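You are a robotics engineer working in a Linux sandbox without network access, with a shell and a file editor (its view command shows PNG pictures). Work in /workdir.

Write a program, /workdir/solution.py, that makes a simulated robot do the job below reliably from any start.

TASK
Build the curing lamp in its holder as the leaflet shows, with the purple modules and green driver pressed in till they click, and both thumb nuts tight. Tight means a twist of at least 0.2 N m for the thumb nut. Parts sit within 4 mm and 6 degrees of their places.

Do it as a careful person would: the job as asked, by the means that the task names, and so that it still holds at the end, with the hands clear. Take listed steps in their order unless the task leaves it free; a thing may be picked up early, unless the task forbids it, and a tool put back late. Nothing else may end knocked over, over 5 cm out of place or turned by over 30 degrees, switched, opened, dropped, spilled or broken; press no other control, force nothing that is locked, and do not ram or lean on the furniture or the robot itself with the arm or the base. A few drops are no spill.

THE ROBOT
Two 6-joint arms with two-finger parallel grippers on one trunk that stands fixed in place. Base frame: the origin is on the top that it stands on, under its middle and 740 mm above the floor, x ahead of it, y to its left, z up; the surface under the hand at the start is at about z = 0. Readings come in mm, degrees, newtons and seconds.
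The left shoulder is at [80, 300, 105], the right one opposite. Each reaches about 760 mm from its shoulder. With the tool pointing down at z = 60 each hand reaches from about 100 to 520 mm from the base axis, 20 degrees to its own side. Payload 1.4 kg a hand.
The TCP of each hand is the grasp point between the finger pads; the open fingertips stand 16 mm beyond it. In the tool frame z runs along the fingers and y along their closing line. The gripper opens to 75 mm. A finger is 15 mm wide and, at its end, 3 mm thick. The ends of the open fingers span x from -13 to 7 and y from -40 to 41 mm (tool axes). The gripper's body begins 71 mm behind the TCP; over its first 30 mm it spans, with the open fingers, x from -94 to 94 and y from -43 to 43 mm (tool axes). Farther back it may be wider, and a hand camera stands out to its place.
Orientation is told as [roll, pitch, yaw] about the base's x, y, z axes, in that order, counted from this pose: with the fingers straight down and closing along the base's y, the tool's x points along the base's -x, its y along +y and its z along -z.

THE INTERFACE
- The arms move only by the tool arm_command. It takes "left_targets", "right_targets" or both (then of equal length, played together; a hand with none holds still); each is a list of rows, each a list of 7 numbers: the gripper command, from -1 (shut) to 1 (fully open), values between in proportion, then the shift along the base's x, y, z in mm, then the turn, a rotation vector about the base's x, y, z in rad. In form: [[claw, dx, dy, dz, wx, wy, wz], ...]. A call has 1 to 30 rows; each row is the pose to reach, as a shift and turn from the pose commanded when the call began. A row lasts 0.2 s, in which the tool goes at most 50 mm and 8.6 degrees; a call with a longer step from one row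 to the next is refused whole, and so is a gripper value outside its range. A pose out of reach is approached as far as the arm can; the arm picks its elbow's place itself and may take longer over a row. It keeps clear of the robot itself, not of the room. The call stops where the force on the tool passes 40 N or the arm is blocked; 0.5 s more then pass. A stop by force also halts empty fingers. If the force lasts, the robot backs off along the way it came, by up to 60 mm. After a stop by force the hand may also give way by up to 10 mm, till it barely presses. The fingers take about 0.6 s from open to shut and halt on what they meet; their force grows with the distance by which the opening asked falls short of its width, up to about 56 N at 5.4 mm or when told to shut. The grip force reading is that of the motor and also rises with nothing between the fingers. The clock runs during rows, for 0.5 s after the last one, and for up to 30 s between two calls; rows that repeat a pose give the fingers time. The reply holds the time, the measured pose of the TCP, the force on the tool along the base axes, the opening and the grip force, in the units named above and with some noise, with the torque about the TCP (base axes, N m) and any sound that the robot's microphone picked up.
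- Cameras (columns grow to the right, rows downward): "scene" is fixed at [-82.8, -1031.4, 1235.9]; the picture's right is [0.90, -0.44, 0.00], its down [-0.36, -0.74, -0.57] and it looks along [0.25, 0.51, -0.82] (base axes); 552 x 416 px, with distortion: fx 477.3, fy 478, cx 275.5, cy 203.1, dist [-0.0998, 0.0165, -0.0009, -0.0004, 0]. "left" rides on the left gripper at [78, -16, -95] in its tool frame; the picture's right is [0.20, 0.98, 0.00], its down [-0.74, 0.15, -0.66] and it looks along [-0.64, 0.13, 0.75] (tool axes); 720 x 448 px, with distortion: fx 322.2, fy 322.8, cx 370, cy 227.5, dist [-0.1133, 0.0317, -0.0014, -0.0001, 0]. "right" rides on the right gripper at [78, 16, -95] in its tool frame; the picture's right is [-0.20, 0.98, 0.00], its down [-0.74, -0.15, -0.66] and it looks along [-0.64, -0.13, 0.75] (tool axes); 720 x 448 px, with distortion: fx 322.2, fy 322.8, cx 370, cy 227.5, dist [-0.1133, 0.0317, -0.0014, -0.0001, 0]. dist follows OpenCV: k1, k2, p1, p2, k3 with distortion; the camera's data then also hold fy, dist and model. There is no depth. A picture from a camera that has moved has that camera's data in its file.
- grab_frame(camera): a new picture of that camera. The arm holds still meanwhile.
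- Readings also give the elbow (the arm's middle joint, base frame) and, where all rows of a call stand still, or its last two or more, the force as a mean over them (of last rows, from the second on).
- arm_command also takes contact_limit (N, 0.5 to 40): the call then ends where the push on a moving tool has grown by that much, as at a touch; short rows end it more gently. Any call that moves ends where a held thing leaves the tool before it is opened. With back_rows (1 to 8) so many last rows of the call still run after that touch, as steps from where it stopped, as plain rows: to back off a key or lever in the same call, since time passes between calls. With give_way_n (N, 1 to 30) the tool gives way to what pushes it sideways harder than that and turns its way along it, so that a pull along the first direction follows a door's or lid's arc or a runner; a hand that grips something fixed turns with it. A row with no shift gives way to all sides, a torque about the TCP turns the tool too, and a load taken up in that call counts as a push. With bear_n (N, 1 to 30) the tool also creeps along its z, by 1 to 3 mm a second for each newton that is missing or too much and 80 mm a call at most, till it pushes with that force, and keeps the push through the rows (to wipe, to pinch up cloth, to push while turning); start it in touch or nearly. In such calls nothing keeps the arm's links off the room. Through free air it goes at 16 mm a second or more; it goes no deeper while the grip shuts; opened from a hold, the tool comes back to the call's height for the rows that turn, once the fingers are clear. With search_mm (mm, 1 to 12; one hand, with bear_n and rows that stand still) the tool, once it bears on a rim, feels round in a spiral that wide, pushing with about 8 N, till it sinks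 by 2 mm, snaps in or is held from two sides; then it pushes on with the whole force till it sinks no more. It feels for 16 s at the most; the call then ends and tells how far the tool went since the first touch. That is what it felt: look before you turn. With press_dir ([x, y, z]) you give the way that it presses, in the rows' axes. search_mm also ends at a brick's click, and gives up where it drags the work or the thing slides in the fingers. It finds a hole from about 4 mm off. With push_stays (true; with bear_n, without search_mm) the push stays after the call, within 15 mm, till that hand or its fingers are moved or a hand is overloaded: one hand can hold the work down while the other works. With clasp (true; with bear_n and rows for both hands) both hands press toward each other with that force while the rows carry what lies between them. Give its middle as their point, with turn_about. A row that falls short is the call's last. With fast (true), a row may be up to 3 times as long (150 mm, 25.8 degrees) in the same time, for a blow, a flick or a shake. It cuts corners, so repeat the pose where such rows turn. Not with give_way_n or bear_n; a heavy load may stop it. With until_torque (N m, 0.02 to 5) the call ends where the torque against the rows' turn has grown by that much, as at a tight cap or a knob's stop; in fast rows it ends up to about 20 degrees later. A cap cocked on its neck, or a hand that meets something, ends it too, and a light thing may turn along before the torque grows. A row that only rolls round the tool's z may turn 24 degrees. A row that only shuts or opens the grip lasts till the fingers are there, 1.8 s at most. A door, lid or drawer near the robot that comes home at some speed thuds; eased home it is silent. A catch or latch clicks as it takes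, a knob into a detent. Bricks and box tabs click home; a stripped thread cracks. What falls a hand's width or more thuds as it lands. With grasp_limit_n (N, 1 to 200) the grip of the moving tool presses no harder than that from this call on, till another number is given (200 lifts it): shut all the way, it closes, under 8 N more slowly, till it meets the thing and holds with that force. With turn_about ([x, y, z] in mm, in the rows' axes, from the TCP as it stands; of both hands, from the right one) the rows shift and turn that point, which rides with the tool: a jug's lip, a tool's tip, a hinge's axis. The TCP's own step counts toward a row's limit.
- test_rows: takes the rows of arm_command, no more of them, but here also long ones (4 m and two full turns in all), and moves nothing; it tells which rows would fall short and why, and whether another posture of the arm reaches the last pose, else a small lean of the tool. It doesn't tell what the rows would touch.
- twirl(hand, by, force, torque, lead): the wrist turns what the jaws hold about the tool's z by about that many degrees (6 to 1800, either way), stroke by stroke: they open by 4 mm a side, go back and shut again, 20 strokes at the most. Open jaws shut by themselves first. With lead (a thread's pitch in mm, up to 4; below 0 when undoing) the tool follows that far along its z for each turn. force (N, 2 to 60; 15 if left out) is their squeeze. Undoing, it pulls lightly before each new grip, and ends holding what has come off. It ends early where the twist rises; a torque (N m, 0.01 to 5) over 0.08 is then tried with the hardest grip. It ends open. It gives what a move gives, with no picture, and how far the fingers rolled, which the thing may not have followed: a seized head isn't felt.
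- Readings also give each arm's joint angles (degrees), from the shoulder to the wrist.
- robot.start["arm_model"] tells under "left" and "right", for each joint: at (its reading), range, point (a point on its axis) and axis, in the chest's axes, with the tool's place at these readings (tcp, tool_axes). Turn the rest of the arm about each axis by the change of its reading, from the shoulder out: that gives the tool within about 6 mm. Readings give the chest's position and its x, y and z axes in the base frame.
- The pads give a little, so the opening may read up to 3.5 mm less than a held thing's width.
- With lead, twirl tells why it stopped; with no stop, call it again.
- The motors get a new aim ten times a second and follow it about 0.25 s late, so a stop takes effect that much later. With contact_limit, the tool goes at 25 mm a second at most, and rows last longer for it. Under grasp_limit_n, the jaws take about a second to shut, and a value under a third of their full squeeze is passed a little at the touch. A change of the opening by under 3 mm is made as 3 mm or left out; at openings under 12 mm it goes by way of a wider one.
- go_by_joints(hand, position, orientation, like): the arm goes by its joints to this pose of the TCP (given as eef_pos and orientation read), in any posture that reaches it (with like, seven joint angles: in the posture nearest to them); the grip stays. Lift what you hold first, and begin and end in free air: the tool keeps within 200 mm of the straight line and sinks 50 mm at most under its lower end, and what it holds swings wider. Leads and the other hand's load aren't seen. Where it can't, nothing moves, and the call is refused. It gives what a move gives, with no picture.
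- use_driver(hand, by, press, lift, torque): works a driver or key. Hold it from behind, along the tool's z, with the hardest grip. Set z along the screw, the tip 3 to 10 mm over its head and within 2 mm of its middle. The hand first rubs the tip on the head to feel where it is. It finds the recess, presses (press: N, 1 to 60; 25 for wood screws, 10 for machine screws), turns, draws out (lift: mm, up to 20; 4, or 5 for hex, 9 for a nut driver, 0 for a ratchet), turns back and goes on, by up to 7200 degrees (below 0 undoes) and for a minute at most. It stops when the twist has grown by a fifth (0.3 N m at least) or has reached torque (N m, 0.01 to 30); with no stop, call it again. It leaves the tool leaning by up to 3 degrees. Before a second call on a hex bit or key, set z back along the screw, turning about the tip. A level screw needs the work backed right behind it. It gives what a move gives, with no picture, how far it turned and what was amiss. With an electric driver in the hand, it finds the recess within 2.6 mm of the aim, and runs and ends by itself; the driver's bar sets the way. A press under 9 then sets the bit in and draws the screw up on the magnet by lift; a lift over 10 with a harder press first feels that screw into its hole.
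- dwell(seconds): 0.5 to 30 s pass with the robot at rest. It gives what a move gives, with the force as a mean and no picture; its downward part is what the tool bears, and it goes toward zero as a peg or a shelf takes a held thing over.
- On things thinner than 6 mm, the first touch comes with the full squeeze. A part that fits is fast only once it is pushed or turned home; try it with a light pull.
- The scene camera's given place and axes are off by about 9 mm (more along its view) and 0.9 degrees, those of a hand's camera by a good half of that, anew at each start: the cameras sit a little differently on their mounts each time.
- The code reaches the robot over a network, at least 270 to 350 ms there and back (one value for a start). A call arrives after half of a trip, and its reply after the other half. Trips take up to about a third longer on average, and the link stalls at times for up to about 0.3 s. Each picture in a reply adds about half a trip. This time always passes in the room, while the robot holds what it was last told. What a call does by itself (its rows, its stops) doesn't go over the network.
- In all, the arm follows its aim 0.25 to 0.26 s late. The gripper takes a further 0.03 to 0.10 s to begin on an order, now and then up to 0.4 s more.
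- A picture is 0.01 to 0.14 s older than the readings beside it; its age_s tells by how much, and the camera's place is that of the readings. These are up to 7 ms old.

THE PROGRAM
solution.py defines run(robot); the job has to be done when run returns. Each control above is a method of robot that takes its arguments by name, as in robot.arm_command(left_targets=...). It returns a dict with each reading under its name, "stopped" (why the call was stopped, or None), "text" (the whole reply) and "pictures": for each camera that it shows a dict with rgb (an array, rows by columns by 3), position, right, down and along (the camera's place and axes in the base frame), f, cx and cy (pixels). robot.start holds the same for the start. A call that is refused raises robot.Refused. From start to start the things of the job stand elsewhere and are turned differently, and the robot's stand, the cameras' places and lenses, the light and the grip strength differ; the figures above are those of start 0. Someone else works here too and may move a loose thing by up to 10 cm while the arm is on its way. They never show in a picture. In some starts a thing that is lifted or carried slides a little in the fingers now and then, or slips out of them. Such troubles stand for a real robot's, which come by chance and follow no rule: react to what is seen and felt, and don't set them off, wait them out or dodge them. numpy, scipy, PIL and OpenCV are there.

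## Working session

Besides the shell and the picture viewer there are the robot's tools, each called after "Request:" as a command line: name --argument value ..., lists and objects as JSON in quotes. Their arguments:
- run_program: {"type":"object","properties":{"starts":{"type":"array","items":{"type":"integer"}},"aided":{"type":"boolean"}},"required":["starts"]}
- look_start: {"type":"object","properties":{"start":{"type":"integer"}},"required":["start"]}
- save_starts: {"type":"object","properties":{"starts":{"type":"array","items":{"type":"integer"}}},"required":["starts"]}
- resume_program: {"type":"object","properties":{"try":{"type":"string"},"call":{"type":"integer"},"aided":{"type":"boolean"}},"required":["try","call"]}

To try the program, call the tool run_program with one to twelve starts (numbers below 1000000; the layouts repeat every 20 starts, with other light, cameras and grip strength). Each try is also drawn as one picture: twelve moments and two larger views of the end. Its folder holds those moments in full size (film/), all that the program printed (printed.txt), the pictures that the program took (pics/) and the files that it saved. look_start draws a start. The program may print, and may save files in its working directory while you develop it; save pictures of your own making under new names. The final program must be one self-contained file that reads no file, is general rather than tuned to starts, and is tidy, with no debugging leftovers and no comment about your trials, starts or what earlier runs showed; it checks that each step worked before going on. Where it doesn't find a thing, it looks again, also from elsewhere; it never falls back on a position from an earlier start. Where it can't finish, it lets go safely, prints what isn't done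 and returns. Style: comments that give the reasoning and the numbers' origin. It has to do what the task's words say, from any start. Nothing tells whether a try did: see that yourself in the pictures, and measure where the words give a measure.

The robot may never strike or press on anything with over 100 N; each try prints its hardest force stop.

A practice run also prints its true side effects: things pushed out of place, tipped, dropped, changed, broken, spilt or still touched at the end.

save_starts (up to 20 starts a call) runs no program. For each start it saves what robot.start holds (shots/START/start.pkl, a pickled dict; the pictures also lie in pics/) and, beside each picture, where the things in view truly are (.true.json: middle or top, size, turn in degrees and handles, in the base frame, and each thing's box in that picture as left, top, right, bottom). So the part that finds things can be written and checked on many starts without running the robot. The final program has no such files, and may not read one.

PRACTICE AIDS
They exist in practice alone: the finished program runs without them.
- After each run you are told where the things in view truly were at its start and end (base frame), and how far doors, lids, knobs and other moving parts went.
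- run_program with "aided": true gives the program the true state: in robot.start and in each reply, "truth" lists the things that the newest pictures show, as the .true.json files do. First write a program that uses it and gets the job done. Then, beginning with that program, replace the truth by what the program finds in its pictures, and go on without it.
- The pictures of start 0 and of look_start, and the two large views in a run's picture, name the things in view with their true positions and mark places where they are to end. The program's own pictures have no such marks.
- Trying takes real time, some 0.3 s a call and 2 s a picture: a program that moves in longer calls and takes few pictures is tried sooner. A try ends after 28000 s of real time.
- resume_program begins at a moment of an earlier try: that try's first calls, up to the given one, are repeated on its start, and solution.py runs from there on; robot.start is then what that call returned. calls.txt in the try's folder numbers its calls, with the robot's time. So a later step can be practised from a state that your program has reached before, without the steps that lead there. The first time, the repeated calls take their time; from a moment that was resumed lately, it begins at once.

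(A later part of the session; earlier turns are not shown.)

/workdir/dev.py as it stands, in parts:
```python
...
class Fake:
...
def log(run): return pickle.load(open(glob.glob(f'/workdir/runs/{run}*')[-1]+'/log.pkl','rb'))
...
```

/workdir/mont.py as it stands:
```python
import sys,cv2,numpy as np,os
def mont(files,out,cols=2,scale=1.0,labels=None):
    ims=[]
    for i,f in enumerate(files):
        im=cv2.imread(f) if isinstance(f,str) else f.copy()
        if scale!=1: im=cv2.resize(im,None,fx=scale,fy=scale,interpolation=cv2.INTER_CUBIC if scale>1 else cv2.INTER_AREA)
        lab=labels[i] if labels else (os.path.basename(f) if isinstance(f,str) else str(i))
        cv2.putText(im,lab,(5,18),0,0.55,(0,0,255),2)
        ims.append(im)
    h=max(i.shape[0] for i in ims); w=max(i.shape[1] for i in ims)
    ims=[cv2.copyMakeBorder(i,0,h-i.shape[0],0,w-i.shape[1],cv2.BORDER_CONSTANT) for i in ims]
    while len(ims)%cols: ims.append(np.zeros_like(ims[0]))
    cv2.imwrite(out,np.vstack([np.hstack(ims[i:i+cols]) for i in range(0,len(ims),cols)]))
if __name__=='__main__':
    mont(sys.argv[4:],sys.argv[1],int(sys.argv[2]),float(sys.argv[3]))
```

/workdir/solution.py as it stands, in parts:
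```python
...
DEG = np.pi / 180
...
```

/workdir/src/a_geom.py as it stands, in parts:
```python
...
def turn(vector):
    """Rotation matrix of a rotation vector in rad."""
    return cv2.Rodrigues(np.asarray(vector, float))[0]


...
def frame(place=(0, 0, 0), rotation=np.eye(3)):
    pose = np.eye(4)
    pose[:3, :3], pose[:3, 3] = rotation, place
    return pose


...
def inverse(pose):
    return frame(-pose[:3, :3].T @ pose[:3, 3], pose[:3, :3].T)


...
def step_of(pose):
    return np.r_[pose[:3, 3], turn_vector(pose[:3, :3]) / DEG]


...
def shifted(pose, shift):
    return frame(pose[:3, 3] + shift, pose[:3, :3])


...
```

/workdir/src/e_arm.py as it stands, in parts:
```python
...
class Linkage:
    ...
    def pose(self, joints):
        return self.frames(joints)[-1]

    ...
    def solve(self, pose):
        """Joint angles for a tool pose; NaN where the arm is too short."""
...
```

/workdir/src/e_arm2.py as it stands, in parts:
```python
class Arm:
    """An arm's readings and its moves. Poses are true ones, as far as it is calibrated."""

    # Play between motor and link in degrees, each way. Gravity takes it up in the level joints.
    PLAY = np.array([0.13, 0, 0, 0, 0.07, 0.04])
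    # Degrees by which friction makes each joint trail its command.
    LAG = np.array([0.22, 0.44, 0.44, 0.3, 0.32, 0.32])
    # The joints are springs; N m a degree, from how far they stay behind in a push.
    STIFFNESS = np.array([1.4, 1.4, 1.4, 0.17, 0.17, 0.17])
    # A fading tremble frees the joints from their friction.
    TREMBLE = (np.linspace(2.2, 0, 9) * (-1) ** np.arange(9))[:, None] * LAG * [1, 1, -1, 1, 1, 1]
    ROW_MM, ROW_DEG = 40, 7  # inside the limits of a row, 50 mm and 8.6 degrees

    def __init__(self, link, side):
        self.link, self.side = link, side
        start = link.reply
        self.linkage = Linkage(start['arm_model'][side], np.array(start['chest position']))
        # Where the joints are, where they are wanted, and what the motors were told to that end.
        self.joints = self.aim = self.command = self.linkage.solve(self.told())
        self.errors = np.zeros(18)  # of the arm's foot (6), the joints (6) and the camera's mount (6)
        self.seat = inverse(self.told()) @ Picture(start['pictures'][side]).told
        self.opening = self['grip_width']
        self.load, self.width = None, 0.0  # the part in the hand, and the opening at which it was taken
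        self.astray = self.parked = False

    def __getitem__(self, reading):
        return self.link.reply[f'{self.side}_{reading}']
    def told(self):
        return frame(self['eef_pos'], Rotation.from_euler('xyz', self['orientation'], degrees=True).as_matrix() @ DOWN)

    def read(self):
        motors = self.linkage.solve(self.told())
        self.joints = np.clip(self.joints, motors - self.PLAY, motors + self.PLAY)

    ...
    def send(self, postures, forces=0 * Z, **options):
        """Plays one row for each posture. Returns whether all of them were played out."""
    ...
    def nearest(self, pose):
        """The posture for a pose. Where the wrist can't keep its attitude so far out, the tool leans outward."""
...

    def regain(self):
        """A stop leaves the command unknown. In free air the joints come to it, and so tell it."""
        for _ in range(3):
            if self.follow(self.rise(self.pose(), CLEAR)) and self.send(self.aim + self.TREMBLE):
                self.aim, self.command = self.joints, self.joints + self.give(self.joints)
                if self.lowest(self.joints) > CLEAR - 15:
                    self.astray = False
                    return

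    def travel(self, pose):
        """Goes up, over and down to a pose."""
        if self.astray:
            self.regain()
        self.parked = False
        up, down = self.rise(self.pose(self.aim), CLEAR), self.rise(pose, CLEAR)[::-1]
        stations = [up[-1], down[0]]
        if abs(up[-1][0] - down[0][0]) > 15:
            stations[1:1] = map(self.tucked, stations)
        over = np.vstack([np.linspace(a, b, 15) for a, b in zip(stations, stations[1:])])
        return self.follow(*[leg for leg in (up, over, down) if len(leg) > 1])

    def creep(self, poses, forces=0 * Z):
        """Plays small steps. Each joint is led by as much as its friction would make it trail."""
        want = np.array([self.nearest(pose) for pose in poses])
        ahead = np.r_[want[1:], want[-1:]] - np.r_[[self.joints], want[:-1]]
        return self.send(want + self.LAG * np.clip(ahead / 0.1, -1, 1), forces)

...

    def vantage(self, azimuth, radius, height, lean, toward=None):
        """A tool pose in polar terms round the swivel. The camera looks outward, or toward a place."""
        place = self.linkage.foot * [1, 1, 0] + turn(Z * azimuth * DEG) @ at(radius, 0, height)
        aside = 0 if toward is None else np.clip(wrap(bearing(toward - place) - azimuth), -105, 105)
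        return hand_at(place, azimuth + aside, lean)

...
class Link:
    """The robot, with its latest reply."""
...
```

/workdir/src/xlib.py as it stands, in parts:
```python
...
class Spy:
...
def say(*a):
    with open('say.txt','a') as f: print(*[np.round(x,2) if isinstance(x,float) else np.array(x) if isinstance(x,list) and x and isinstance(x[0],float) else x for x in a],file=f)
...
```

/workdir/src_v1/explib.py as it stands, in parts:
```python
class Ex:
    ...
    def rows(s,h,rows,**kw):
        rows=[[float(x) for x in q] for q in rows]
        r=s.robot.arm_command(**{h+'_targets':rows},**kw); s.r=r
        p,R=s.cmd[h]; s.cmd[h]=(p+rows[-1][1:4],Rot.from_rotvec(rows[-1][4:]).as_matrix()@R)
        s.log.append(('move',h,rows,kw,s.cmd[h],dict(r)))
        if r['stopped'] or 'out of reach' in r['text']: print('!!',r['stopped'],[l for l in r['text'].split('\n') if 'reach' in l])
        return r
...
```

View /workdir/v/a.png

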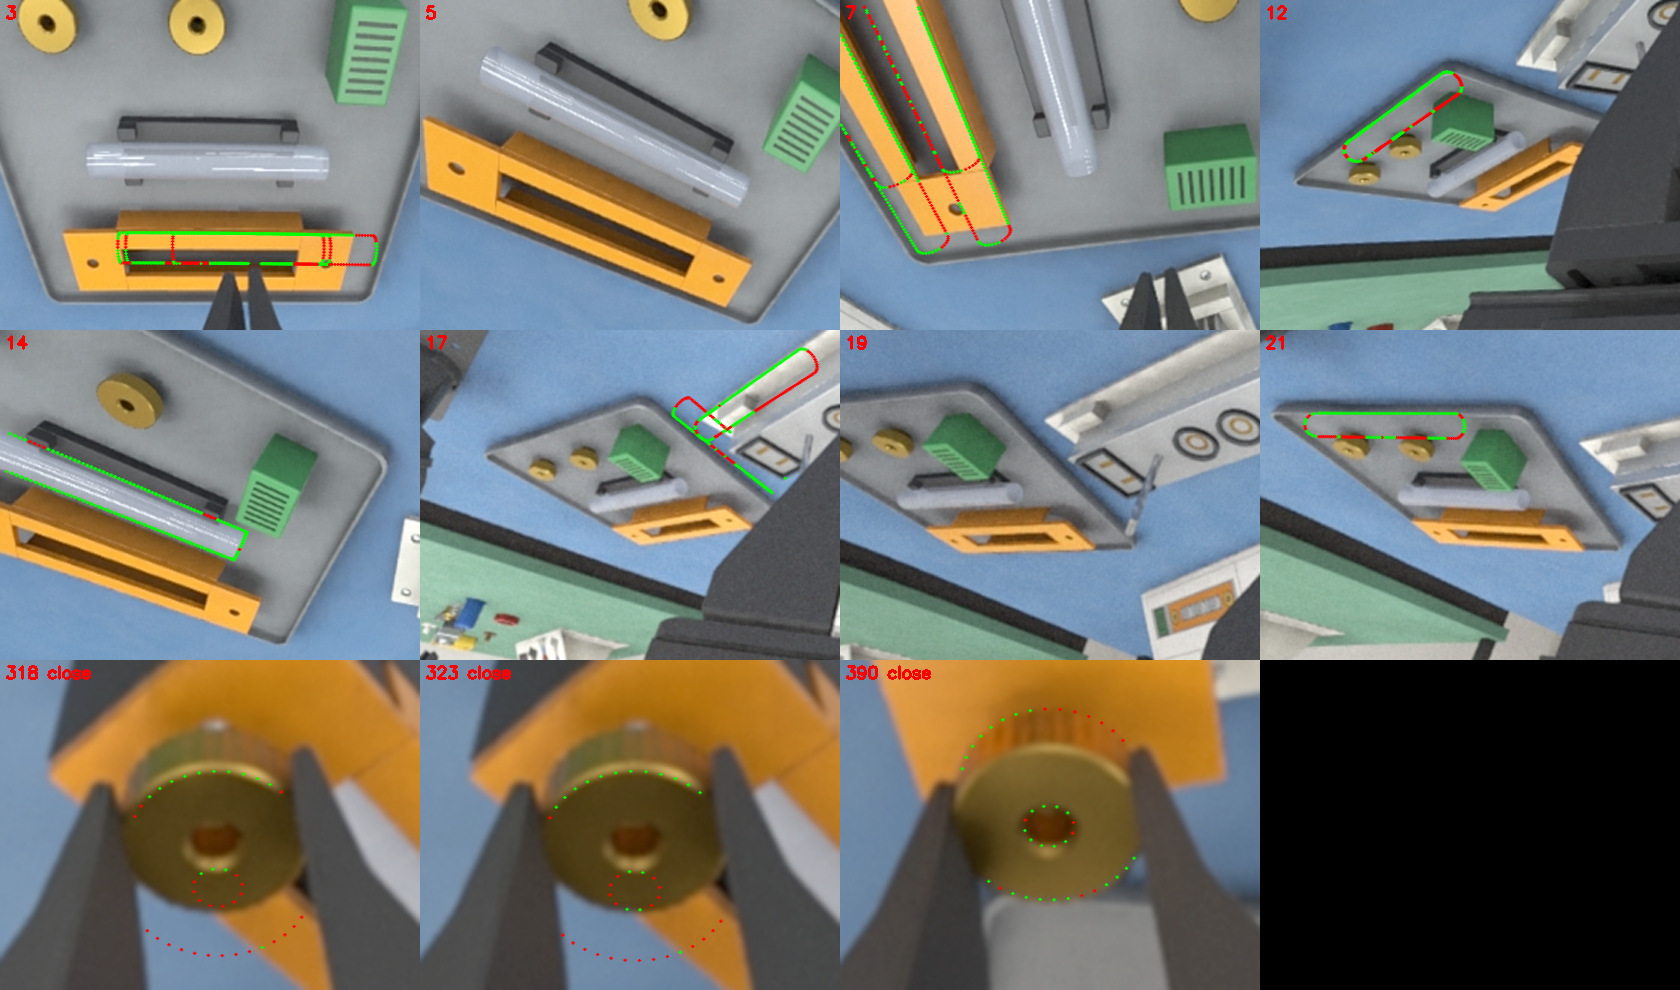

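```bash
cd /workdir && export OMP_NUM_THREADS=1; python - <<'E'
from dev import *
L=log('020_start20')
for l in L:
    if l[0]=='call' and (178<l[1]<191 or 270<l[1]<283):
        r=l[4];rows=l[3].get('right_targets');print(l[1],l[2][:4],rows and len(rows),rows and np.round(rows[-1][1:4],1),r.get('right_eef_pos'),r.get('right_contact_force'),r.get('right_joint angles'))
T=json.load(open('layouts.json'))['0']
for k in T:
    if k['name'] in('kitting tray','lens cradle','leaflet','glare hood'): print(k)
E
```

```text
179 arm_ 27 [ -5.7 404.7 -45.9] [301.5, 129.1, 89.0] [-2.3, -6.2, -1.7] [65.9, 51.4, 0.0, 39.0, 86.2, 90.7, -95.8]
180 grab None None None None None
181 arm_ 4 [ -9.1   2.7 -36. ] [294.5, 128.8, 45.9] [1.9, 3.8, 1.3] [66.7, 52.3, 0.0, 47.2, 80.0, 90.7, -95.1]
182 arm_ 3 [-0.  0. -6.] [293.8, 128.7, 36.5] [2.1, 5.0, 0.5] [66.8, 52.2, 0.0, 49.3, 78.1, 90.6, -95.0]
183 grab None None None None None
184 arm_ 3 [-0.8  0.5 -3.1] [293.8, 131.5, 38.0] [1.8, 3.3, 1.6] [66.9, 52.1, 0.0, 49.2, 77.6, 90.5, -95.0]
185 arm_ 9 [0. 0. 0.] [292.9, 131.3, 38.7] [-1.2, -0.4, -0.4] [66.9, 51.8, 0.0, 49.7, 77.4, 90.4, -94.9]
186 arm_ 9 [-1.2  0.8 -0.6] [290.8, 131.3, 35.8] [-1.3, -3.1, -0.5] [67.1, 52.2, 0.0, 49.5, 77.7, 90.3, -95.0]
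187 arm_ 9 [0.2 0.8 1.4] [291.6, 132.0, 34.8] [0.6, 1.3, 1.0] [67.1, 52.4, 0.0, 49.4, 77.5, 90.5, -95.2]
188 arm_ 2 [-0.1  0.3  2.6] [291.1, 132.3, 37.6] [3.1, 6.8, 0.6] [67.2, 52.3, 0.0, 49.0, 77.9, 90.6, -95.1]
189 arm_ 28 [  14.6 -367.8   72.1] [304.7, -232.8, 113.7] [3.5, 1.6, 2.6] [24.6, -1.0, 0.0, 108.3, 71.8, 90.6, -62.3]
190 grab None None None None None
271 arm_ 30 [ -49.1 -172.3   77. ] [258.6, -451.7, 218.2] [1.1, -1.1, 1.5] [-44.3, -8.5, 0.0, 90.7, 82.6, 90.1, 44.1]
272 arm_ 11 [ 136.  -177.8 -147. ] [393.7, -628.6, 66.1] [4.9, -5.8, 1.3] [-45.2, 46.2, 0.0, 52.3, 72.7, 98.8, 45.9]
273 grab None None None None None
274 arm_ 5 [  1.6 -44.7 -31.1] [393.8, -671.6, 30.7] [6.5, -7.0, 0.2] [-48.6, 57.8, 0.0, 39.2, 74.1, 98.6, 42.7]
275 arm_ 3 [ 0. -0. -6.] [394.3, -672.2, 28.7] [3.2, -3.4, 0.7] [-48.6, 56.4, 0.0, 42.2, 71.7, 98.6, 42.6]
276 grab None None None None None
277 arm_ 3 [ 0.3 -0.1 -4.2] [396.3, -673.6, 29.5] [1.9, -1.4, 0.1] [-48.6, 56.3, 0.0, 42.4, 71.1, 98.3, 42.8]
278 arm_ 9 [0. 0. 0.] [394.5, -672.5, 26.9] [2.1, -2.1, 0.7] [-48.6, 56.0, 0.0, 43.3, 70.7, 98.5, 42.6]
279 arm_ 9 [ 0.3 -2.5  3.1] [395.6, -676.0, 32.3] [2.9, -2.2, 0.7] [-48.9, 56.4, 0.0, 41.5, 71.4, 98.3, 42.7]
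280 arm_ 9 [-0.3  0.9 -1.6] [395.6, -675.2, 34.7] [1.8, 0.0, 1.2] [-48.9, 56.4, 0.0, 40.9, 72.1, 98.2, 42.9]
281 arm_ 2 [-0.2  0.7 -4.6] [395.6, -674.8, 34.2] [-0.2, 1.0, 2.1] [-48.8, 56.5, 0.0, 40.8, 72.3, 98.2, 42.8]
282 arm_ 30 [-98.9 301.6 188.7] [295.2, -372.5, 214.4] [1.0, 1.3, 0.1] [-10.4, -8.9, 0.0, 91.9, 82.0, 90.2, -40.3]
{'name': 'glare hood', 'centre': [393.0, -669.0, 16.0], 'size': [184.0, 50.0, 24.0], 'yaw': -89.0, 'tilt': 0, 'foot_top_z': [4.0, 29.0]}
{'name': 'leaflet', 'centre': [618.0, -400.0, 133.0], 'size': [420.0, 193.0, 265.0], 'yaw': -76.0, 'tilt': 0, 'foot_top_z': [0.0, 265.0]}
{'name': 'kitting tray', 'centre': [282.0, 63.0, 7.0], 'size': [250.0, 240.0, 14.0], 'yaw': -109.0, 'tilt': 0, 'foot_top_z': [0.0, 14.0], 'box': [36, -11, 168, 130]}
{'name': 'lens cradle', 'centre': [322.0, -670.0, 12.0], 'size': [100.0, 36.0, 16.0], 'yaw': -89.0, 'tilt': 0, 'foot_top_z': [4.0, 20.0]}
```

```bash
cd /workdir && export OMP_NUM_THREADS=1; cat > t12.py <<'E'
from dev import *
def chain(run):
    L=log(run);link=Link(Fake(L[0][1]));C={a.side:a.told() for a in link.arms};out=[];Q={a.side:a.joints for a in link.arms}
    for l in L[1:]:
        if l[0]!='call' or l[2]!='arm_command': continue
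        r=l[4];link.reply=r
        for a in link.arms:
            rows=l[3].get(a.side+'_targets')
            if not rows: continue
            q=a.linkage.solve(a.told())
            if r['stopped']: C[a.side]=a.told();continue
            P=[a.linkage.solve(frame(C[a.side][:3,3]+w[1:4],turn(w[4:])@C[a.side][:3,:3])) for w in [[0]*7]+rows]
            w=rows[-1];C[a.side]=frame(C[a.side][:3,3]+w[1:4],turn(w[4:])@C[a.side][:3,:3])
            P=np.array(P);d=np.diff(P,axis=0)
            out.append(dict(run=run,side=a.side,call=l[1],dq=P[-1]-q,q=q,moved=q-Q[a.side],last=P[-1]-P[max(0,len(P)-4)],n=len(rows),trem=len(rows)==9 and (d[1:,1]*d[:-1,1]<0).sum()>5,empty=a['grip_force']<5,r=np.linalg.norm((a.told()[:3,3]-a.linkage.foot)[:2])))
            Q[a.side]=q
    return out
if __name__=='__main__':
  O=sum((chain(r) for r in sys.argv[1:]),[])
  for lo,hi in((100,280),(280,380),(380,450),(450,600)):
    T=np.array([o['dq'] for o in O if o['trem'] and lo<o['r']<hi and (o['empty'] or o['call']<100 or 130<o['call']<190)])
    print(lo,hi,'tremble n',len(T),'mean',T.mean(0),'std',T.std(0))
    for j in range(6):
        F=np.array([o['dq'][j]*np.sign(o['last'][j]) for o in O if o['empty'] and not o['trem'] and lo<o['r']<hi and abs(o['last'][j])>1.0 and abs(o['moved'][j])>1 ])
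        if len(F): print('   J',j+1,len(F),np.percentile(F,[10,50,90]),end='')
    print()
  for run in sys.argv[1:]:
   for side in('right','left'):
    print(run,side,[np.median([o['dq'][j]*np.sign(o['last'][j]) for o in O if o['run']==run and o['side']==side and o['empty'] and not o['trem'] and abs(o['last'][j])>1.0 and abs(o['moved'][j])>1] or [0]).round(2).item() for j in range(6)])
E
python t12.py 020_start20 020_start25 020_start29 020_start38 019_start2
```

```text
100 280 tremble n 60 mean [-0.04 -0.1   0.04 -0.07  0.06  0.05] std [0.1  0.11 0.14 0.13 0.11 0.15]
   J 1 96 [-0.21  0.17  0.48]   J 2 98 [0.07 0.36 0.68]   J 3 161 [0.08 0.39 0.7 ]   J 4 146 [-0.01  0.23  0.5 ]   J 5 27 [0.22 0.34 0.49]   J 6 106 [0.02 0.31 0.57]
280 380 tremble n 71 mean [-0.03 -0.14 -0.02 -0.05 -0.03  0.  ] std [0.09 0.15 0.17 0.15 0.09 0.1 ]
   J 1 20 [-0.18  0.1   0.41]   J 2 46 [0.2  0.53 0.87]   J 3 83 [0.04 0.42 0.98]   J 4 90 [-0.04  0.26  0.64]   J 5 12 [0.31 0.43 0.52]   J 6 18 [0.07 0.26 0.61]
380 450 tremble n 32 mean [-0.01 -0.12 -0.04 -0.08 -0.01 -0.03] std [0.07 0.2  0.23 0.18 0.08 0.15]
   J 1 2 [0.21 0.28 0.35]   J 2 36 [0.   0.69 1.2 ]   J 3 61 [-0.46  0.18  1.19]   J 4 53 [-0.18  0.25  0.73]   J 5 19 [-0.49  0.29  0.59]   J 6 26 [0.19 0.29 0.5 ]
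450 600 tremble n 20 mean [-0.02 -0.06 -0.14  0.05  0.02 -0.04] std [0.07 0.23 0.4  0.26 0.09 0.1 ]
   J 2 11 [0.23 0.67 1.43]   J 3 29 [-1.02  0.11  1.03]   J 4 30 [-0.3   0.24  0.72]   J 5 1 [0.29 0.29 0.29]
020_start20 right [0.14, 0.49, 0.42, 0.28, 0.32, 0.43]
020_start20 left [0.07, 0.6, 0.88, 0.37, 0.37, 0.29]
020_start25 right [0.26, 0.41, 0.32, 0.16, 0.48, 0.46]
020_start25 left [0.16, 0.45, 0.42, 0.23, 0.39, 0.39]
020_start29 right [0.18, 0.51, 0.36, 0.27, 0.38, 0.25]
020_start29 left [0.04, 0.37, 0.05, 0.48, 0.41, 0.44]
020_start38 right [0.03, 0.44, 0.35, 0.18, 0.34, 0.29]
020_start38 left [0.17, 0.44, 0.24, 0.15, 0.39, 0.37]
019_start2 right [0.13, 0.48, 0.45, 0.35, 0.3, 0.25]
019_start2 left [0.26, 0.45, 0.35, 0.3, -0.35, 0.24]
```

```bash
cd /workdir && python - <<'E'
s=open('src/e_arm2.py').read()
a=s.index('    def creep(');b=s.index('    def vantage(')
s=s[:a]+'''    def creep(self, poses, forces=0 * Z, free=False):
        """Plays small steps, each joint led by its lag. In free air, what is left over corrects the lag."""
        want, before = np.array([self.nearest(pose) for pose in poses]), self.joints
        leads = [np.zeros(6)]
        for step in np.diff(np.r_[[before], want], axis=0):
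            leads.append(np.clip(leads[-1] + step / 0.06, -1, 1))
        if self.send(want + self.lag * leads[1:], forces):
            self.aim = want[-1]
            if free:
                self.lag = np.clip(self.lag + np.trunc(leads[-1]) * (want[-1] - self.joints), 0, 1.5)

    def settle(self, pose, within=0.6):
        """Brings the tool onto a pose close by, in free air."""
        for _ in range(4):
            miss = step_of(inverse(self.pose(self.nearest(pose))) @ self.pose())
            if np.linalg.norm(miss) < within or self.astray:
                break
            self.creep([pose] * 2, free=True)

'''+s[b:]
s=s.replace('''    # Degrees by which friction makes each joint trail its command.
    LAG = np.array([0.22, 0.44, 0.44, 0.3, 0.32, 0.32])
''','''    # Degrees by which friction makes each joint trail its command; it grows with each metre of reach.
    LAG, LAG_BY_REACH = np.array([0.3, 0.15, 0.35, 0.25, 0.4, 0.33]), np.array([0, 1.2, 0.3, 0, 0, 0])
''')
a=s.index('    # A fading tremble');b=s.index('    ROW_MM')
s=s[:a]+s[b:]
s=s.replace('''        self.astray = self.parked = False
''','''        self.lag = self.LAG
        self.astray = self.parked = False
''')
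a=s.index('    def regain(');b=s.index('    def travel(')
s=s[:a]+s[b:]
s=s.replace('''        if self.astray:
            self.regain()
        self.parked = False
''','''        self.astray = self.parked = False
        self.lag = self.LAG + self.LAG_BY_REACH * np.linalg.norm((pose[:3, 3] - self.linkage.foot)[:2]) / 1000
''')
open('src/e_arm2.py','w').write(s)
E
cat > src/x4.py <<'E'
def run(robot):
    robot=Spy(robot);link=Link(robot);arm=link.arms[0];rng=np.random.default_rng(0)
    for r,lean in ((220,0),(330,0),(420,6),(490,12)):
        R=[];D=[]
        for k in range(5):
            P=arm.vantage(-65+rng.uniform(-5,5),r,130,lean)@frame(rotation=turn(Z*rng.uniform(-1,1)))
            arm.travel(shifted(P,20*Z));e=[]
            miss=lambda P:np.linalg.norm(step_of(inverse(arm.pose(arm.nearest(P)))@arm.pose()))
            arm.creep([shifted(P,h*Z) for h in (16,12,8,4,1,0,0)],free=True);e.append(miss(P))
            for i in range(3):
                arm.creep([P]*2,free=True);e.append(miss(P))
            P=shifted(P,rng.uniform(-1.5,1.5,3))
            for i in range(3):
                arm.creep([P]*2,free=True);e.append(miss(P))
            Q=shifted(P,-6*Z);arm.creep([shifted(P,-h*Z) for h in (1.2,2.4,3.6,4.8,6,6,6)]);D.append((arm.pose()-arm.pose(arm.nearest(Q)))[:3,3])
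            R.append(e);say(r,np.array(e),arm.lag*10,D[-1])
        print(r,np.mean(R,0),np.max(R,0),np.abs(D).mean(0))
E
cat > mkx.sh <<'E'
#!/bin/sh
cd /workdir/src; (cat a_geom.py b_shape.py c_parts.py d_picture.py e_arm.py e_arm2.py f_view.py g_plan.py h_find.py; echo "RESUME=''"; cat xlib.py $1.py) > ../solution.py
E
chmod +x mkx.sh; ./mkx.sh x4; python -m py_compile solution.py
```

```text
(no output)
```

Request:
run_program --starts '[20]' --aided true

```text
start 20: the program ran to its end; ended at 302 s after 180 calls; force stops 0; side effects: none; picture: runs/021_start20/film.png
truly, at the start (base frame, mm): reflector middle [297.0, 132.0, 18.0], turned -109.0 degrees; reflector middle [275.0, 66.0, 18.0], turned -109.0 degrees; reflector middle [252.0, -1.0, 18.0], turned -109.0 degrees; lamp housing middle [345.0, 42.0, 32.0], turned -109.0 degrees; rod lens middle [322.0, -670.0, 22.0], turned 1.0 degrees; glare hood middle [393.0, -669.0, 16.0], turned -89.0 degrees; light module middle [234.0, 154.0, 11.0], turned -109.0 degrees; light module middle [211.0, 87.0, 11.0], turned -109.0 degrees; light module middle [189.0, 21.0, 11.0], turned -109.0 degrees; thumb nut middle [252.0, -677.0, 12.0], turned -89.0 degrees; thumb nut middle [254.0, -747.0, 12.0], turned -89.0 degrees; driver block middle [255.0, -597.0, 22.0], turned -89.0 degrees; finned lamp base middle [310.0, -300.0, 60.0], turned -90.0 degrees; leaflet middle [618.0, -400.0, 133.0], turned -76.0 degrees; kitting tray middle [282.0, 63.0, 7.0], turned -109.0 degrees; lens cradle middle [322.0, -670.0, 12.0], turned -89.0 degrees
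truly, at the end (base frame, mm): reflector middle [297.0, 132.0, 18.0], turned -109.0 degrees; reflector middle [275.0, 66.0, 18.0], turned -109.0 degrees; reflector middle [252.0, -1.0, 18.0], turned -109.0 degrees; lamp housing middle [345.0, 42.0, 32.0], turned -109.0 degrees; rod lens middle [322.0, -670.0, 22.0], turned 1.0 degrees; glare hood middle [393.0, -669.0, 16.0], turned -89.0 degrees; light module middle [234.0, 154.0, 11.0], turned -109.0 degrees; light module middle [211.0, 87.0, 11.0], turned -109.0 degrees; light module middle [189.0, 21.0, 11.0], turned -109.0 degrees; thumb nut middle [252.0, -677.0, 12.0], turned -89.0 degrees; thumb nut middle [254.0, -747.0, 12.0], turned -89.0 degrees; driver block middle [255.0, -597.0, 22.0], turned -89.0 degrees; lens cradle middle [322.0, -670.0, 12.0], turned -89.0 degrees; kitting tray middle [327.0, -670.0, 7.0], turned -89.0 degrees; kitting tray middle [282.0, 63.0, 7.0], turned -109.0 degrees; finned lamp base middle [310.0, -300.0, 60.0], turned -90.0 degrees
220 [1.  1.2 1.5 1.  1.6 1.2 1.4] [1.6 1.5 3.1 1.5 2.3 2.4 2.5] [0.4 0.6 0.8]
330 [1.4 1.1 1.3 1.4 1.3 1.  0.9] [1.8 1.8 2.6 3.  2.8 3.  1.1] [0.5 1.1 1.2]
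420 [2.9 1.7 1.6 2.7 2.1 1.9 1.8] [4.6 3.  2.5 5.6 3.6 3.6 3.8] [0.6 0.5 1.9]
490 [3.2 3.7 4.4 4.  4.3 4.  3.2] [ 4.1 11.9  9.1  6.6  6.9  6.1  7.3] [0.7 1.1 2.4]
```

```bash
cd /workdir; cat runs/021_start20/say.txt
```

```text
220 [1.  1.4 0.4 0.3 1.3 2.4 0.6] [4.  3.2 4.  0.9 1.5 4.8] [-0.7  0.7  1. ]
220 [1.  1.1 1.1 1.5 1.5 0.8 0.4] [2.5 4.9 3.4 2.1 4.  2.8] [0.2 0.2 1.6]
220 [1.  1.  1.7 0.9 2.1 0.8 1.7] [4.7 2.4 4.5 3.1 4.  3. ] [-0.1  0.1 -0.6]
220 [0.3 1.  1.4 1.2 2.3 1.6 1.8] [2.6 5.6 3.6 1.6 3.7 2. ] [-0.   0.9  0.4]
220 [1.6 1.5 3.1 0.8 1.  0.5 2.5] [4.  3.3 3.1 0.6 2.4 3.4] [-0.8  0.8 -0.5]
330 [0.5 0.5 0.6 1.9 0.4 0.3 0.7] [2.6 4.4 6.4 0.7 4.  1.5] [-0.9  2.6 -2.5]
330 [1.8 1.8 1.4 0.4 2.8 3.  1.1] [4.5 5.1 5.8 1.7 2.9 4.2] [-0.5  1.8 -1.7]
330 [1.5 1.2 0.9 0.7 1.3 0.8 1.1] [2.8 7.1 2.9 1.3 2.2 0.8] [-0.   0.4  1.1]
330 [1.8 1.5 1.1 0.9 0.9 0.6 1. ] [2.5 5.1 3.6 2.  1.1 1.4] [-0.2  0.5  0.1]
330 [1.4 0.5 2.6 3.  1.1 0.6 0.5] [3.5 5.8 2.  1.4 3.5 3.6] [-0.7  0.1  0.6]
420 [3.4 3.  2.5 2.1 1.1 0.7 2.3] [2.4 5.8 0.  0.  2.9 2. ] [ 0.2 -0.2 -0.2]
420 [2.2 1.7 0.5 2.8 3.6 2.8 3.8] [2.1 8.1 2.4 1.  1.1 3.1] [-0.4  0.4  0.4]
420 [3.  1.7 1.  2.4 1.7 0.6 1.2] [ 4.5  7.2 11.7  7.5  5.6  2.2] [-1.4  0.3 -4.7]
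420 [4.6 1.6 2.  0.6 1.2 3.6 0.8] [3.5 7.9 6.4 2.9 2.3 1.2] [-0.5  0.7 -1.5]
420 [1.3 0.6 2.1 5.6 2.7 2.  0.7] [ 3.   9.3 11.2  6.7  4.   1.9] [-0.7  1.1 -2.7]
490 [1.7 1.8 1.4 3.1 2.  6.1 5.8] [2.8 0.2 0.  0.  3.5 1.7] [-0.4 -0.5 -0.8]
490 [ 4.1 11.9  9.1  3.4  3.9  3.9  1.2] [3.  2.9 8.4 1.1 1.7 1.2] [-1.1  1.7 -5.3]
490 [3.1 2.  1.2 2.7 2.1 3.  1. ] [2.2 0.  0.  0.  3.  1.2] [ 0.  -0.6 -2.3]
490 [3.2 1.8 8.6 4.1 6.9 5.9 0.8] [3.4 5.  0.  5.4 3.4 1.7] [-1.8  2.3 -2.7]
490 [3.7 1.  1.7 6.6 6.5 0.9 7.3] [3.4 0.1 0.5 0.  2.3 1.6] [-0.1 -0.4 -1.1]
```

```bash
cd /workdir && cat > src/x4.py <<'E'
def run(robot):
    robot=Spy(robot);link=Link(robot);arm=link.arms[0];rng=np.random.default_rng(0)
    alt=lambda a,b,n,k=1:np.r_[np.repeat(np.linspace(a,b,n)*(-1)**np.arange(n),k),0]
    VAR=dict(A=alt(2.2,.27,8),B=alt(3.2,.6,8),C=alt(2.6,.6,13),D=alt(1.4,.5,6,2),E=alt(1.8,.8,8))
    S=np.array([1,1,-1,1,1,1]);OUTP=[]
    for r,lean in ((240,0),(380,6),(490,12)):
        P0=arm.vantage(-65,r,130,lean);arm.travel(P0)
        lag=np.array([.22,.15,.38,.3,.32,.32])+np.array([0,1.2,.3,0,0,0])*r/1000
        for n,v in VAR.items():
            R=[];Q=[]
            for k in range(7):
                P=shifted(P0,rng.uniform(-4,4,3));w=arm.nearest(P)
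                arm.send(w+v[:,None]*lag*S);Q.append(w-arm.joints);R.append(np.linalg.norm((arm.pose()-arm.pose(w))[:3,3]))
            print(r,n,np.round(np.mean(R),2),np.array(R),'mean',100*np.mean(Q,0).round(2),'std',100*np.std(Q,0).round(2))
        for n,f in (('nolead',0),('lead.6',.6),('lead1',1)):
            D=[]
            for k in range(4):
                P=shifted(P0,rng.uniform(-2,2,3));w=arm.nearest(P);arm.send(w+VAR['B'][:,None]*lag*S);p0=arm.pose()
                arm.lag=lag*f;arm.creep([shifted(P,-h*Z) for h in (1.2,2.4,3.6,4.8,6,6,6)]);D.append(turn(Z*65*DEG)@(arm.pose()-arm.pose(arm.nearest(shifted(P,-6*Z))))[:3,3])
            print('  ',n,*D)
E
./mkx.sh x4; python -m py_compile solution.py
```

```text
(no output)
```

Request:
run_program --starts '[21,22]' --aided false

```text
start 21: the program crashed; ended at 442 s after 157 calls; force stops 0; side effects: none; picture: runs/022_start21/film.png
truly, at the start (base frame, mm): reflector middle [244.0, 84.0, 18.0], turned -60.0 degrees; reflector middle [279.0, 24.0, 18.0], turned -60.0 degrees; reflector middle [314.0, -37.0, 18.0], turned -60.0 degrees; lamp housing middle [343.0, 61.0, 32.0], turned -60.0 degrees; rod lens middle [279.0, -649.0, 22.0], turned -2.0 degrees; glare hood middle [350.0, -652.0, 16.0], turned -93.0 degrees; light module middle [186.0, 51.0, 11.0], turned -60.0 degrees; light module middle [221.0, -10.0, 11.0], turned -60.0 degrees; light module middle [256.0, -71.0, 11.0], turned -60.0 degrees; thumb nut middle [209.0, -650.0, 12.0], turned -93.0 degrees; thumb nut middle [206.0, -720.0, 12.0], turned -93.0 degrees; driver block middle [218.0, -571.0, 22.0], turned -93.0 degrees; finned lamp base middle [310.0, -300.0, 60.0], turned -90.0 degrees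; leaflet middle [604.0, -257.0, 133.0], turned -89.0 degrees; kitting tray middle [286.0, 28.0, 7.0], turned -60.0 degrees; lens cradle middle [279.0, -649.0, 12.0], turned -93.0 degrees
truly, at the end (base frame, mm): reflector middle [244.0, 84.0, 18.0], turned -60.0 degrees; reflector middle [279.0, 24.0, 18.0], turned -60.0 degrees; reflector middle [314.0, -37.0, 18.0], turned -60.0 degrees; lamp housing middle [343.0, 61.0, 32.0], turned -60.0 degrees; rod lens middle [279.0, -649.0, 22.0], turned -2.0 degrees; glare hood middle [350.0, -652.0, 16.0], turned -93.0 degrees; light module middle [186.0, 51.0, 11.0], turned -60.0 degrees; light module middle [221.0, -10.0, 11.0], turned -60.0 degrees; light module middle [256.0, -71.0, 11.0], turned -60.0 degrees; thumb nut middle [206.0, -720.0, 12.0], turned -93.0 degrees; driver block middle [218.0, -571.0, 22.0], turned -93.0 degrees; lens cradle middle [279.0, -649.0, 12.0], turned -93.0 degrees; kitting tray middle [284.0, -649.0, 7.0], turned -93.0 degrees; kitting tray middle [286.0, 28.0, 7.0], turned -60.0 degrees; finned lamp base middle [310.0, -300.0, 60.0], turned -90.0 degrees
.6 0.6 0.6]
   lead1 [ 0.5  0.7 -0.1] [-0.1 -0.3 -1.3] [ 0.4 -0.1 -1.5] [0.5 0.2 0.1]
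490 A nan [3.5 nan nan nan nan nan nan] mean [nan nan nan nan nan nan] std [nan nan nan nan nan nan]
490 B nan [nan nan nan nan nan nan nan] mean [nan nan nan nan nan nan] std [nan nan nan nan nan nan]
490 C nan [nan nan nan nan nan nan nan] mean [nan nan nan nan nan nan] std [nan nan nan nan nan nan]
490 D nan [nan nan nan nan nan nan nan] mean [nan nan nan nan nan nan] std [nan nan nan nan nan nan]
490 E nan [nan nan nan nan nan nan nan] mean [nan nan nan nan nan nan] std [nan nan nan nan nan nan]
  r = _umath_linalg.det(a, signature=signature)
Traceback (most recent call last):
  File "solution.py", line 1272, in run
    arm.lag=lag*f;arm.creep([shifted(P,-h*Z) for h in (1.2,2.4,3.6,4.8,6,6,6)]);D.append(turn(Z*65*DEG)@(arm.pose()-arm.pose(arm.nearest(shifted(P,-6*Z))))[:3,3])
                  ~~~~~~~~~^^^^^^^^^^^^^^^^^^^^^^^^^^^^^^^^^^^^^^^^^^^^^^^^^^^^
  File "solution.py", line 761, in creep
    if self.send(want + self.lag * leads[1:], forces):
       ~~~~~~~~~^^^^^^^^^^^^^^^^^^^^^^^^^^^^^^^^^^^^^
  File "solution.py", line 682, in send
    rows = [[claw, *(pose[:3, 3] - begin[:3, 3]), *turn_vector(pose[:3, :3] @ begin[:3, :3].T)]
                                                   ~~~~~~~~~~~^^^^^^^^^^^^^^^^^^^^^^^^^^^^^^^^
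  File "solution.py", line 23, in turn_vector
    return Rotation.from_matrix(rotation).as_rotvec()
           ~~~~~~~~~~~~~~~~~~~~^^^^^^^^^^
  File "scipy/spatial/transform/_rotation.pyx", line 1159, in scipy.spatial.transform._rotation.Rotation.from_matrix
numpy.linalg.LinAlgError: SVD did not converge

start 22: the program ran to its end; ended at 513 s after 180 calls; force stops 0; side effects: none; picture: runs/022_start22/film.png
truly, at the start (base frame, mm): reflector middle [331.0, 313.0, 18.0], turned -106.0 degrees; reflector middle [311.0, 246.0, 18.0], turned -106.0 degrees; reflector middle [292.0, 179.0, 18.0], turned -106.0 degrees; lamp housing middle [382.0, 225.0, 32.0], turned -106.0 degrees; rod lens middle [307.0, -425.0, 22.0], turned -14.0 degrees; glare hood middle [376.0, -443.0, 16.0], turned -104.0 degrees; light module middle [267.0, 332.0, 11.0], turned -106.0 degrees; light module middle [247.0, 265.0, 11.0], turned -106.0 degrees; light module middle [227.0, 198.0, 11.0], turned -106.0 degrees; thumb nut middle [238.0, -413.0, 12.0], turned -104.0 degrees; thumb nut middle [221.0, -481.0, 12.0], turned -104.0 degrees; driver block middle [262.0, -337.0, 22.0], turned -104.0 degrees; kitting tray middle [319.0, 244.0, 7.0], turned -106.0 degrees; lens cradle middle [307.0, -425.0, 12.0], turned -104.0 degrees; kitting tray middle [312.0, -427.0, 7.0], turned -104.0 degrees; finned lamp base middle [310.0, -100.0, 60.0], turned -90.0 degrees
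truly, at the end (base frame, mm): reflector middle [331.0, 313.0, 18.0], turned -106.0 degrees; reflector middle [311.0, 246.0, 18.0], turned -106.0 degrees; reflector middle [292.0, 179.0, 18.0], turned -106.0 degrees; lamp housing middle [382.0, 225.0, 32.0], turned -106.0 degrees; rod lens middle [307.0, -425.0, 22.0], turned -14.0 degrees; glare hood middle [376.0, -443.0, 16.0], turned -104.0 degrees; light module middle [267.0, 332.0, 11.0], turned -106.0 degrees; light module middle [247.0, 265.0, 11.0], turned -106.0 degrees; light module middle [227.0, 198.0, 11.0], turned -106.0 degrees; thumb nut middle [221.0, -481.0, 12.0], turned -104.0 degrees; kitting tray middle [319.0, 244.0, 7.0], turned -106.0 degrees; lens cradle middle [307.0, -425.0, 12.0], turned -104.0 degrees; kitting tray middle [312.0, -427.0, 7.0], turned -104.0 degrees; finned lamp base middle [310.0, -100.0, 60.0], turned -90.0 degrees
240 A 1.29 [1.  1.  1.4 2.3 1.1 1.1 1.2] mean [ -6. -10.  -8.  10.  -9.  11.] std [25.  9.  9.  7.  3.  8.]
240 B 0.96 [0.8 0.7 1.6 0.9 0.7 1.2 0.9] mean [ -2.  -6. -11.   5.  -9.   6.] std [13. 14.  9.  7.  3.  9.]
240 C 1.07 [1.4 1.8 0.6 1.3 0.8 0.7 0.8] mean [ -0.  -3. -14.   5.  -9.   9.] std [13.  4.  6.  3.  3. 12.]
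240 D 1.37 [1.1 1.2 1.1 2.3 1.3 1.7 0.8] mean [  6. -21.   0.   2. -10.   7.] std [19.  5. 10.  4.  3.  8.]
240 E 1.42 [0.8 1.  2.2 1.7 1.2 1.1 2.1] mean [ 14. -16.  -0.   5.  -8.   3.] std [23. 13. 10.  5.  2.  8.]
   nolead [0.7 0.  0.6] [0.4 0.2 1.5] [1.  0.1 1.4] [ 0.4 -1.3  0.6]
   lead.6 [ 0.2 -0.4  0. ] [ 0.1 -0.4 -0.5] [ 0.3 -0.   0.1] [-0.4 -0.4  0.1]
   lead1 [-0.7  0.3 -1.1] [-0.7  0.1  0.1] [ 0.3 -0.2  0.1] [-0.2  0.2 -0. ]
380 A 1.63 [1.5 1.3 0.7 1.8 1.6 2.  2.4] mean [  0.  -9. -14.  -5. -10.  -5.] std [11. 14. 17. 13.  8.  5.]
380 B 1.69 [2.1 1.  1.5 1.4 2.6 1.8 1.4] mean [  5. -13.  -6.  -4.  -4.  11.] std [17. 10. 14.  8.  4.  8.]
380 C 1.19 [1.5 0.1 1.7 1.9 1.  1.2 1. ] mean [ -4. -13.  -3.  -1.  -7.  -2.] std [ 7. 11. 17. 13.  3.  6.]
380 D 1.73 [1.8 1.6 2.  1.5 1.5 2.5 1.1] mean [  5. -21.   6. -14.  -6.  -3.] std [17.  8. 18.  9.  4. 12.]
380 E 1.99 [2.1 1.7 0.8 3.3 1.7 3.5 0.8] mean [  7. -24.   2.   2.  -8.  -5.] std [14. 21. 15. 16.  3.  7.]
   nolead [ 0.6 -0.8  0.1] [ 0.4 -0.5  0.3] [ 0.6 -0.7 -1.4] [ 0.5  0.4 -3.1]
   lead.6 [ 0.1 -0.5 -0.9] [ 0.2  0.3 -0.8] [ 0.2  0.1 -1.7] [ 0.2  0.4 -1.4]
   lead1 [ 0.   0.  -2.7] [-0.3  0.1 -1.4] [-0.3  0.2 -1. ] [-0.5 -0.2 -1.9]
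490 A 13.68 [20.9 16.7  8.8 17.4  9.6  9.2 13.2] mean [  1. -48.  20. 271. -11.  -4.] std [ 14.  84. 198. 116.   8.   9.]
490 B 9.09 [ 7.8 12.1  8.9  6.5 18.3  2.   8. ] mean [ -1.   4. -17. 183.  -8.  -3.] std [ 11.  72. 134.  86.   5.   8.]
490 C 7.54 [ 6.8 14.1  4.2  8.1  6.3  7.1  6. ] mean [  1.  21. -66. 206. -15. -11.] std [ 11.  45. 124.  85.   6.   3.]
490 D 8.76 [ 8.8 11.4 11.2  5.8 10.9  6.3  6.9] mean [  -1.   15. -113.  239.  -11.   -4.] std [ 15.  82. 162. 122.   3.  11.]
490 E 12.86 [ 9.9 14.1 14.2  5.8 22.3  6.7 17. ] mean [  5.  -6. -22. 292. -12.  -8.] std [  9.  93. 211.  88.   5.   9.]
   nolead [ 9.1  1.3 -3.5] [ 2.6  0.  -4.3] [11.5  0.   6.8] [ 9.   1.7 -0.3]
   lead.6 [ 8.7  0.2 -1.2] [13.9 -0.2  7.3] [19.8 -1.   4.5] [ 6.3  0.4 -2.2]
   lead1 [ 9.4 -0.3  0.4] [12.2 -0.1 -0.8] [ 7.6  0.2 -3.5] [16.1 -1.2  3.6]
```

```bash
cd /workdir && python - <<'E'
from dev import *
L=open(glob.glob('runs/022_start22/say.txt')[0]).read() if glob.glob('runs/022_start22/say.txt') else ''
print(L[:600]);print(open('runs/022_start21/printed.txt').read()[:1900])
E
cat > src/x4.py <<'E'
def run(robot):
    robot=Spy(robot);link=Link(robot);arm=link.arms[0];rng=np.random.default_rng(0)
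    SW=np.array([.7,.7,1,-1.5,.9,.9])
    for r,lean in ((240,0),(380,6),(480,12)):
        P0=arm.vantage(-65,r,70,lean);arm.travel(P0)
        lag=np.array([.3,.15,.38,.3,.35,.32])+np.array([0,1.2,.3,0,0,0])*r/1000
        for name,n,f in (('fast',4,1),('slow',8,1),('wide',8,1.6)):
          E=[];TR=[]
          for k in range(3):
            trim=.7*lag*np.sign(SW);e=[]
            for i in range(3):
                P=shifted(P0,rng.uniform(-1.5,1.5,3));w=arm.nearest(P)
                arm.send([w-SW*f-trim]*2+list(w+trim-SW*f*np.r_[np.linspace(1,0,n+1),0][:,None]))
                e.append(turn(Z*65*DEG)@(arm.pose()-arm.pose(w))[:3,3]);trim=trim+.8*(w-arm.joints);TR.append(trim)
            W=[arm.nearest(shifted(P,-h*Z)) for h in (1,2,3,4,4)];arm.send(W+trim);e.append(turn(Z*65*DEG)@(arm.pose()-arm.pose(W[-1]))[:3,3])
            E.append(e)
          say(r,name,*np.sqrt((np.array(E)**2).mean(0)),'trim',100*np.mean(TR,0).round(2),100*np.std(TR,0).round(2),arm.joints)
E
./mkx.sh x4; python -m py_compile solution.py
```

```text
240 A 1.21 [0.5 2.5 0.8 1.1 1.3 0.7 1.6] mean [-11. -13.  -2.   5.  -7.  -7.] std [15. 17. 14. 10.  0. 12.]
240 B 0.93 [1.4 0.7 1.1 0.6 0.8 0.5 1.3] mean [-2. -5. -1. -3. -2.  6.] std [16.  8.  9.  9.  5. 10.]
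240 C 1.01 [0.7 1.3 0.6 1.1 1.3 0.6 1.4] mean [-2. -9. -5. -1.  1.  4.] std [16. 11. 13.  7.  6. 10.]
240 D 0.93 [0.7 0.7 0.7 0.9 1.3 0.9 1.3] mean [ -6. -19.   3.  -6.   0.   4.] std [14.  8.  7.  8.  3. 11.]
240 E 1.08 [0.8 1.4 0.9 0.9 1.1 1.4 1. ] mean [ 10. -17.   4.  -5.   2.  -5.] std [16. 15. 19.  8.  6.  7.]
   nolead [0.5 0.6 0.7] [1.7 0.3 1.4] [1.7 0.3 0.9] [ 0.5 -0.9 -0.2]
   lead.6 [-0.2  0.2 -0.3] [ 0.7 -0.3  0.7] [ 0.  -0.6  1.4] [-0.1 -0.3  0.4]
   lead1 [-0.3 -0.3 -0.7] [1.  0.4 0.5] [ 0.5 -0.   0.5] [-0.3  0.1 -0.2]
380 A 1.78 [2.4 1.7 1.6 1.7 1.6 1.5 1.9] mean [  4. -19.   0.  -4.  -2.  -1.] std [14. 13. 21. 13.  4.  6.]
380 B 1.43 [2.4 1.1 0.9 1.  1.4 2.1 1.2] mean [  1. -18.   4.  -5.  -7.  -1.] std [12. 19. 19. 14.  4.  9.]
380 C 1.42 [1.4 0.4 1.7 2.1 0.8 2.  1.5] mean [-13. -18.   5. -15. -11.  -3.] std [13. 14. 20. 18.  3. 11.]
380 D 1.57 [1.5 1.6 1.8 2.  1.7 1.9 0.6] mean [  2. -26.  29. -20. -11.  -5.] std [15. 14. 18.  8.  4.  9.]
380 E 1.67 [2.8 1.4 1.5 1.7 1.1 2.9 0.1] mean [ -4. -21.   3.  -8. -10.  -5.] std [15. 23. 18. 10.  2. 10.]
   nolead [ 1.3 -0.4  3. ] [ 0.6  0.2 -2.1] [ 1.3 -0.4 -2.1] [1.1 0.3 0.6]
   lead.6 [ 0.8 -0.3 -2. ] [0.2 0.4 1.9] [ 0.7  0.2 -0.2] [0.6 0.6 0.6]
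   lead1 [ 0.5  0.7 -0.1] [-0.1 -0.3 -1.3] [ 0.4 -0.1 -1.5] [0.5 0.2 0.1]
490 A nan [3.5 nan nan nan nan nan nan] mean [nan nan nan nan nan nan] std [nan nan nan nan nan nan]
490 B nan [nan nan nan nan nan nan nan] mean [nan nan nan nan nan nan] std [nan nan nan nan nan nan]
490 C nan [nan nan nan nan nan nan nan] mean [nan nan nan nan nan nan] std [nan nan nan nan nan nan]
490 D nan [nan nan nan nan nan nan nan] mean [nan nan nan nan nan nan] std [nan nan nan
```

Request:
run_program --starts '[21]' --aided true

```text
start 21: the program ran to its end; ended at 301 s after 111 calls; force stops 0; side effects: none; picture: runs/023_start21/film.png
truly, at the start (base frame, mm): reflector middle [244.0, 84.0, 18.0], turned -60.0 degrees; reflector middle [279.0, 24.0, 18.0], turned -60.0 degrees; reflector middle [314.0, -37.0, 18.0], turned -60.0 degrees; lamp housing middle [343.0, 61.0, 32.0], turned -60.0 degrees; rod lens middle [279.0, -649.0, 22.0], turned -2.0 degrees; glare hood middle [350.0, -652.0, 16.0], turned -93.0 degrees; light module middle [186.0, 51.0, 11.0], turned -60.0 degrees; light module middle [221.0, -10.0, 11.0], turned -60.0 degrees; light module middle [256.0, -71.0, 11.0], turned -60.0 degrees; thumb nut middle [209.0, -650.0, 12.0], turned -93.0 degrees; thumb nut middle [206.0, -720.0, 12.0], turned -93.0 degrees; driver block middle [218.0, -571.0, 22.0], turned -93.0 degrees; finned lamp base middle [310.0, -300.0, 60.0], turned -90.0 degrees; leaflet middle [604.0, -257.0, 133.0], turned -89.0 degrees; kitting tray middle [286.0, 28.0, 7.0], turned -60.0 degrees; lens cradle middle [279.0, -649.0, 12.0], turned -93.0 degrees
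truly, at the end (base frame, mm): reflector middle [244.0, 84.0, 18.0], turned -60.0 degrees; reflector middle [279.0, 24.0, 18.0], turned -60.0 degrees; reflector middle [314.0, -37.0, 18.0], turned -60.0 degrees; lamp housing middle [343.0, 61.0, 32.0], turned -60.0 degrees; rod lens middle [279.0, -649.0, 22.0], turned -2.0 degrees; glare hood middle [350.0, -652.0, 16.0], turned -93.0 degrees; light module middle [186.0, 51.0, 11.0], turned -60.0 degrees; light module middle [221.0, -10.0, 11.0], turned -60.0 degrees; light module middle [256.0, -71.0, 11.0], turned -60.0 degrees; thumb nut middle [209.0, -650.0, 12.0], turned -93.0 degrees; thumb nut middle [206.0, -720.0, 12.0], turned -93.0 degrees; driver block middle [218.0, -571.0, 22.0], turned -93.0 degrees; lens cradle middle [279.0, -649.0, 12.0], turned -93.0 degrees; kitting tray middle [284.0, -649.0, 7.0], turned -93.0 degrees; kitting tray middle [286.0, 28.0, 7.0], turned -60.0 degrees; finned lamp base middle [310.0, -300.0, 60.0], turned -90.0 degrees
```

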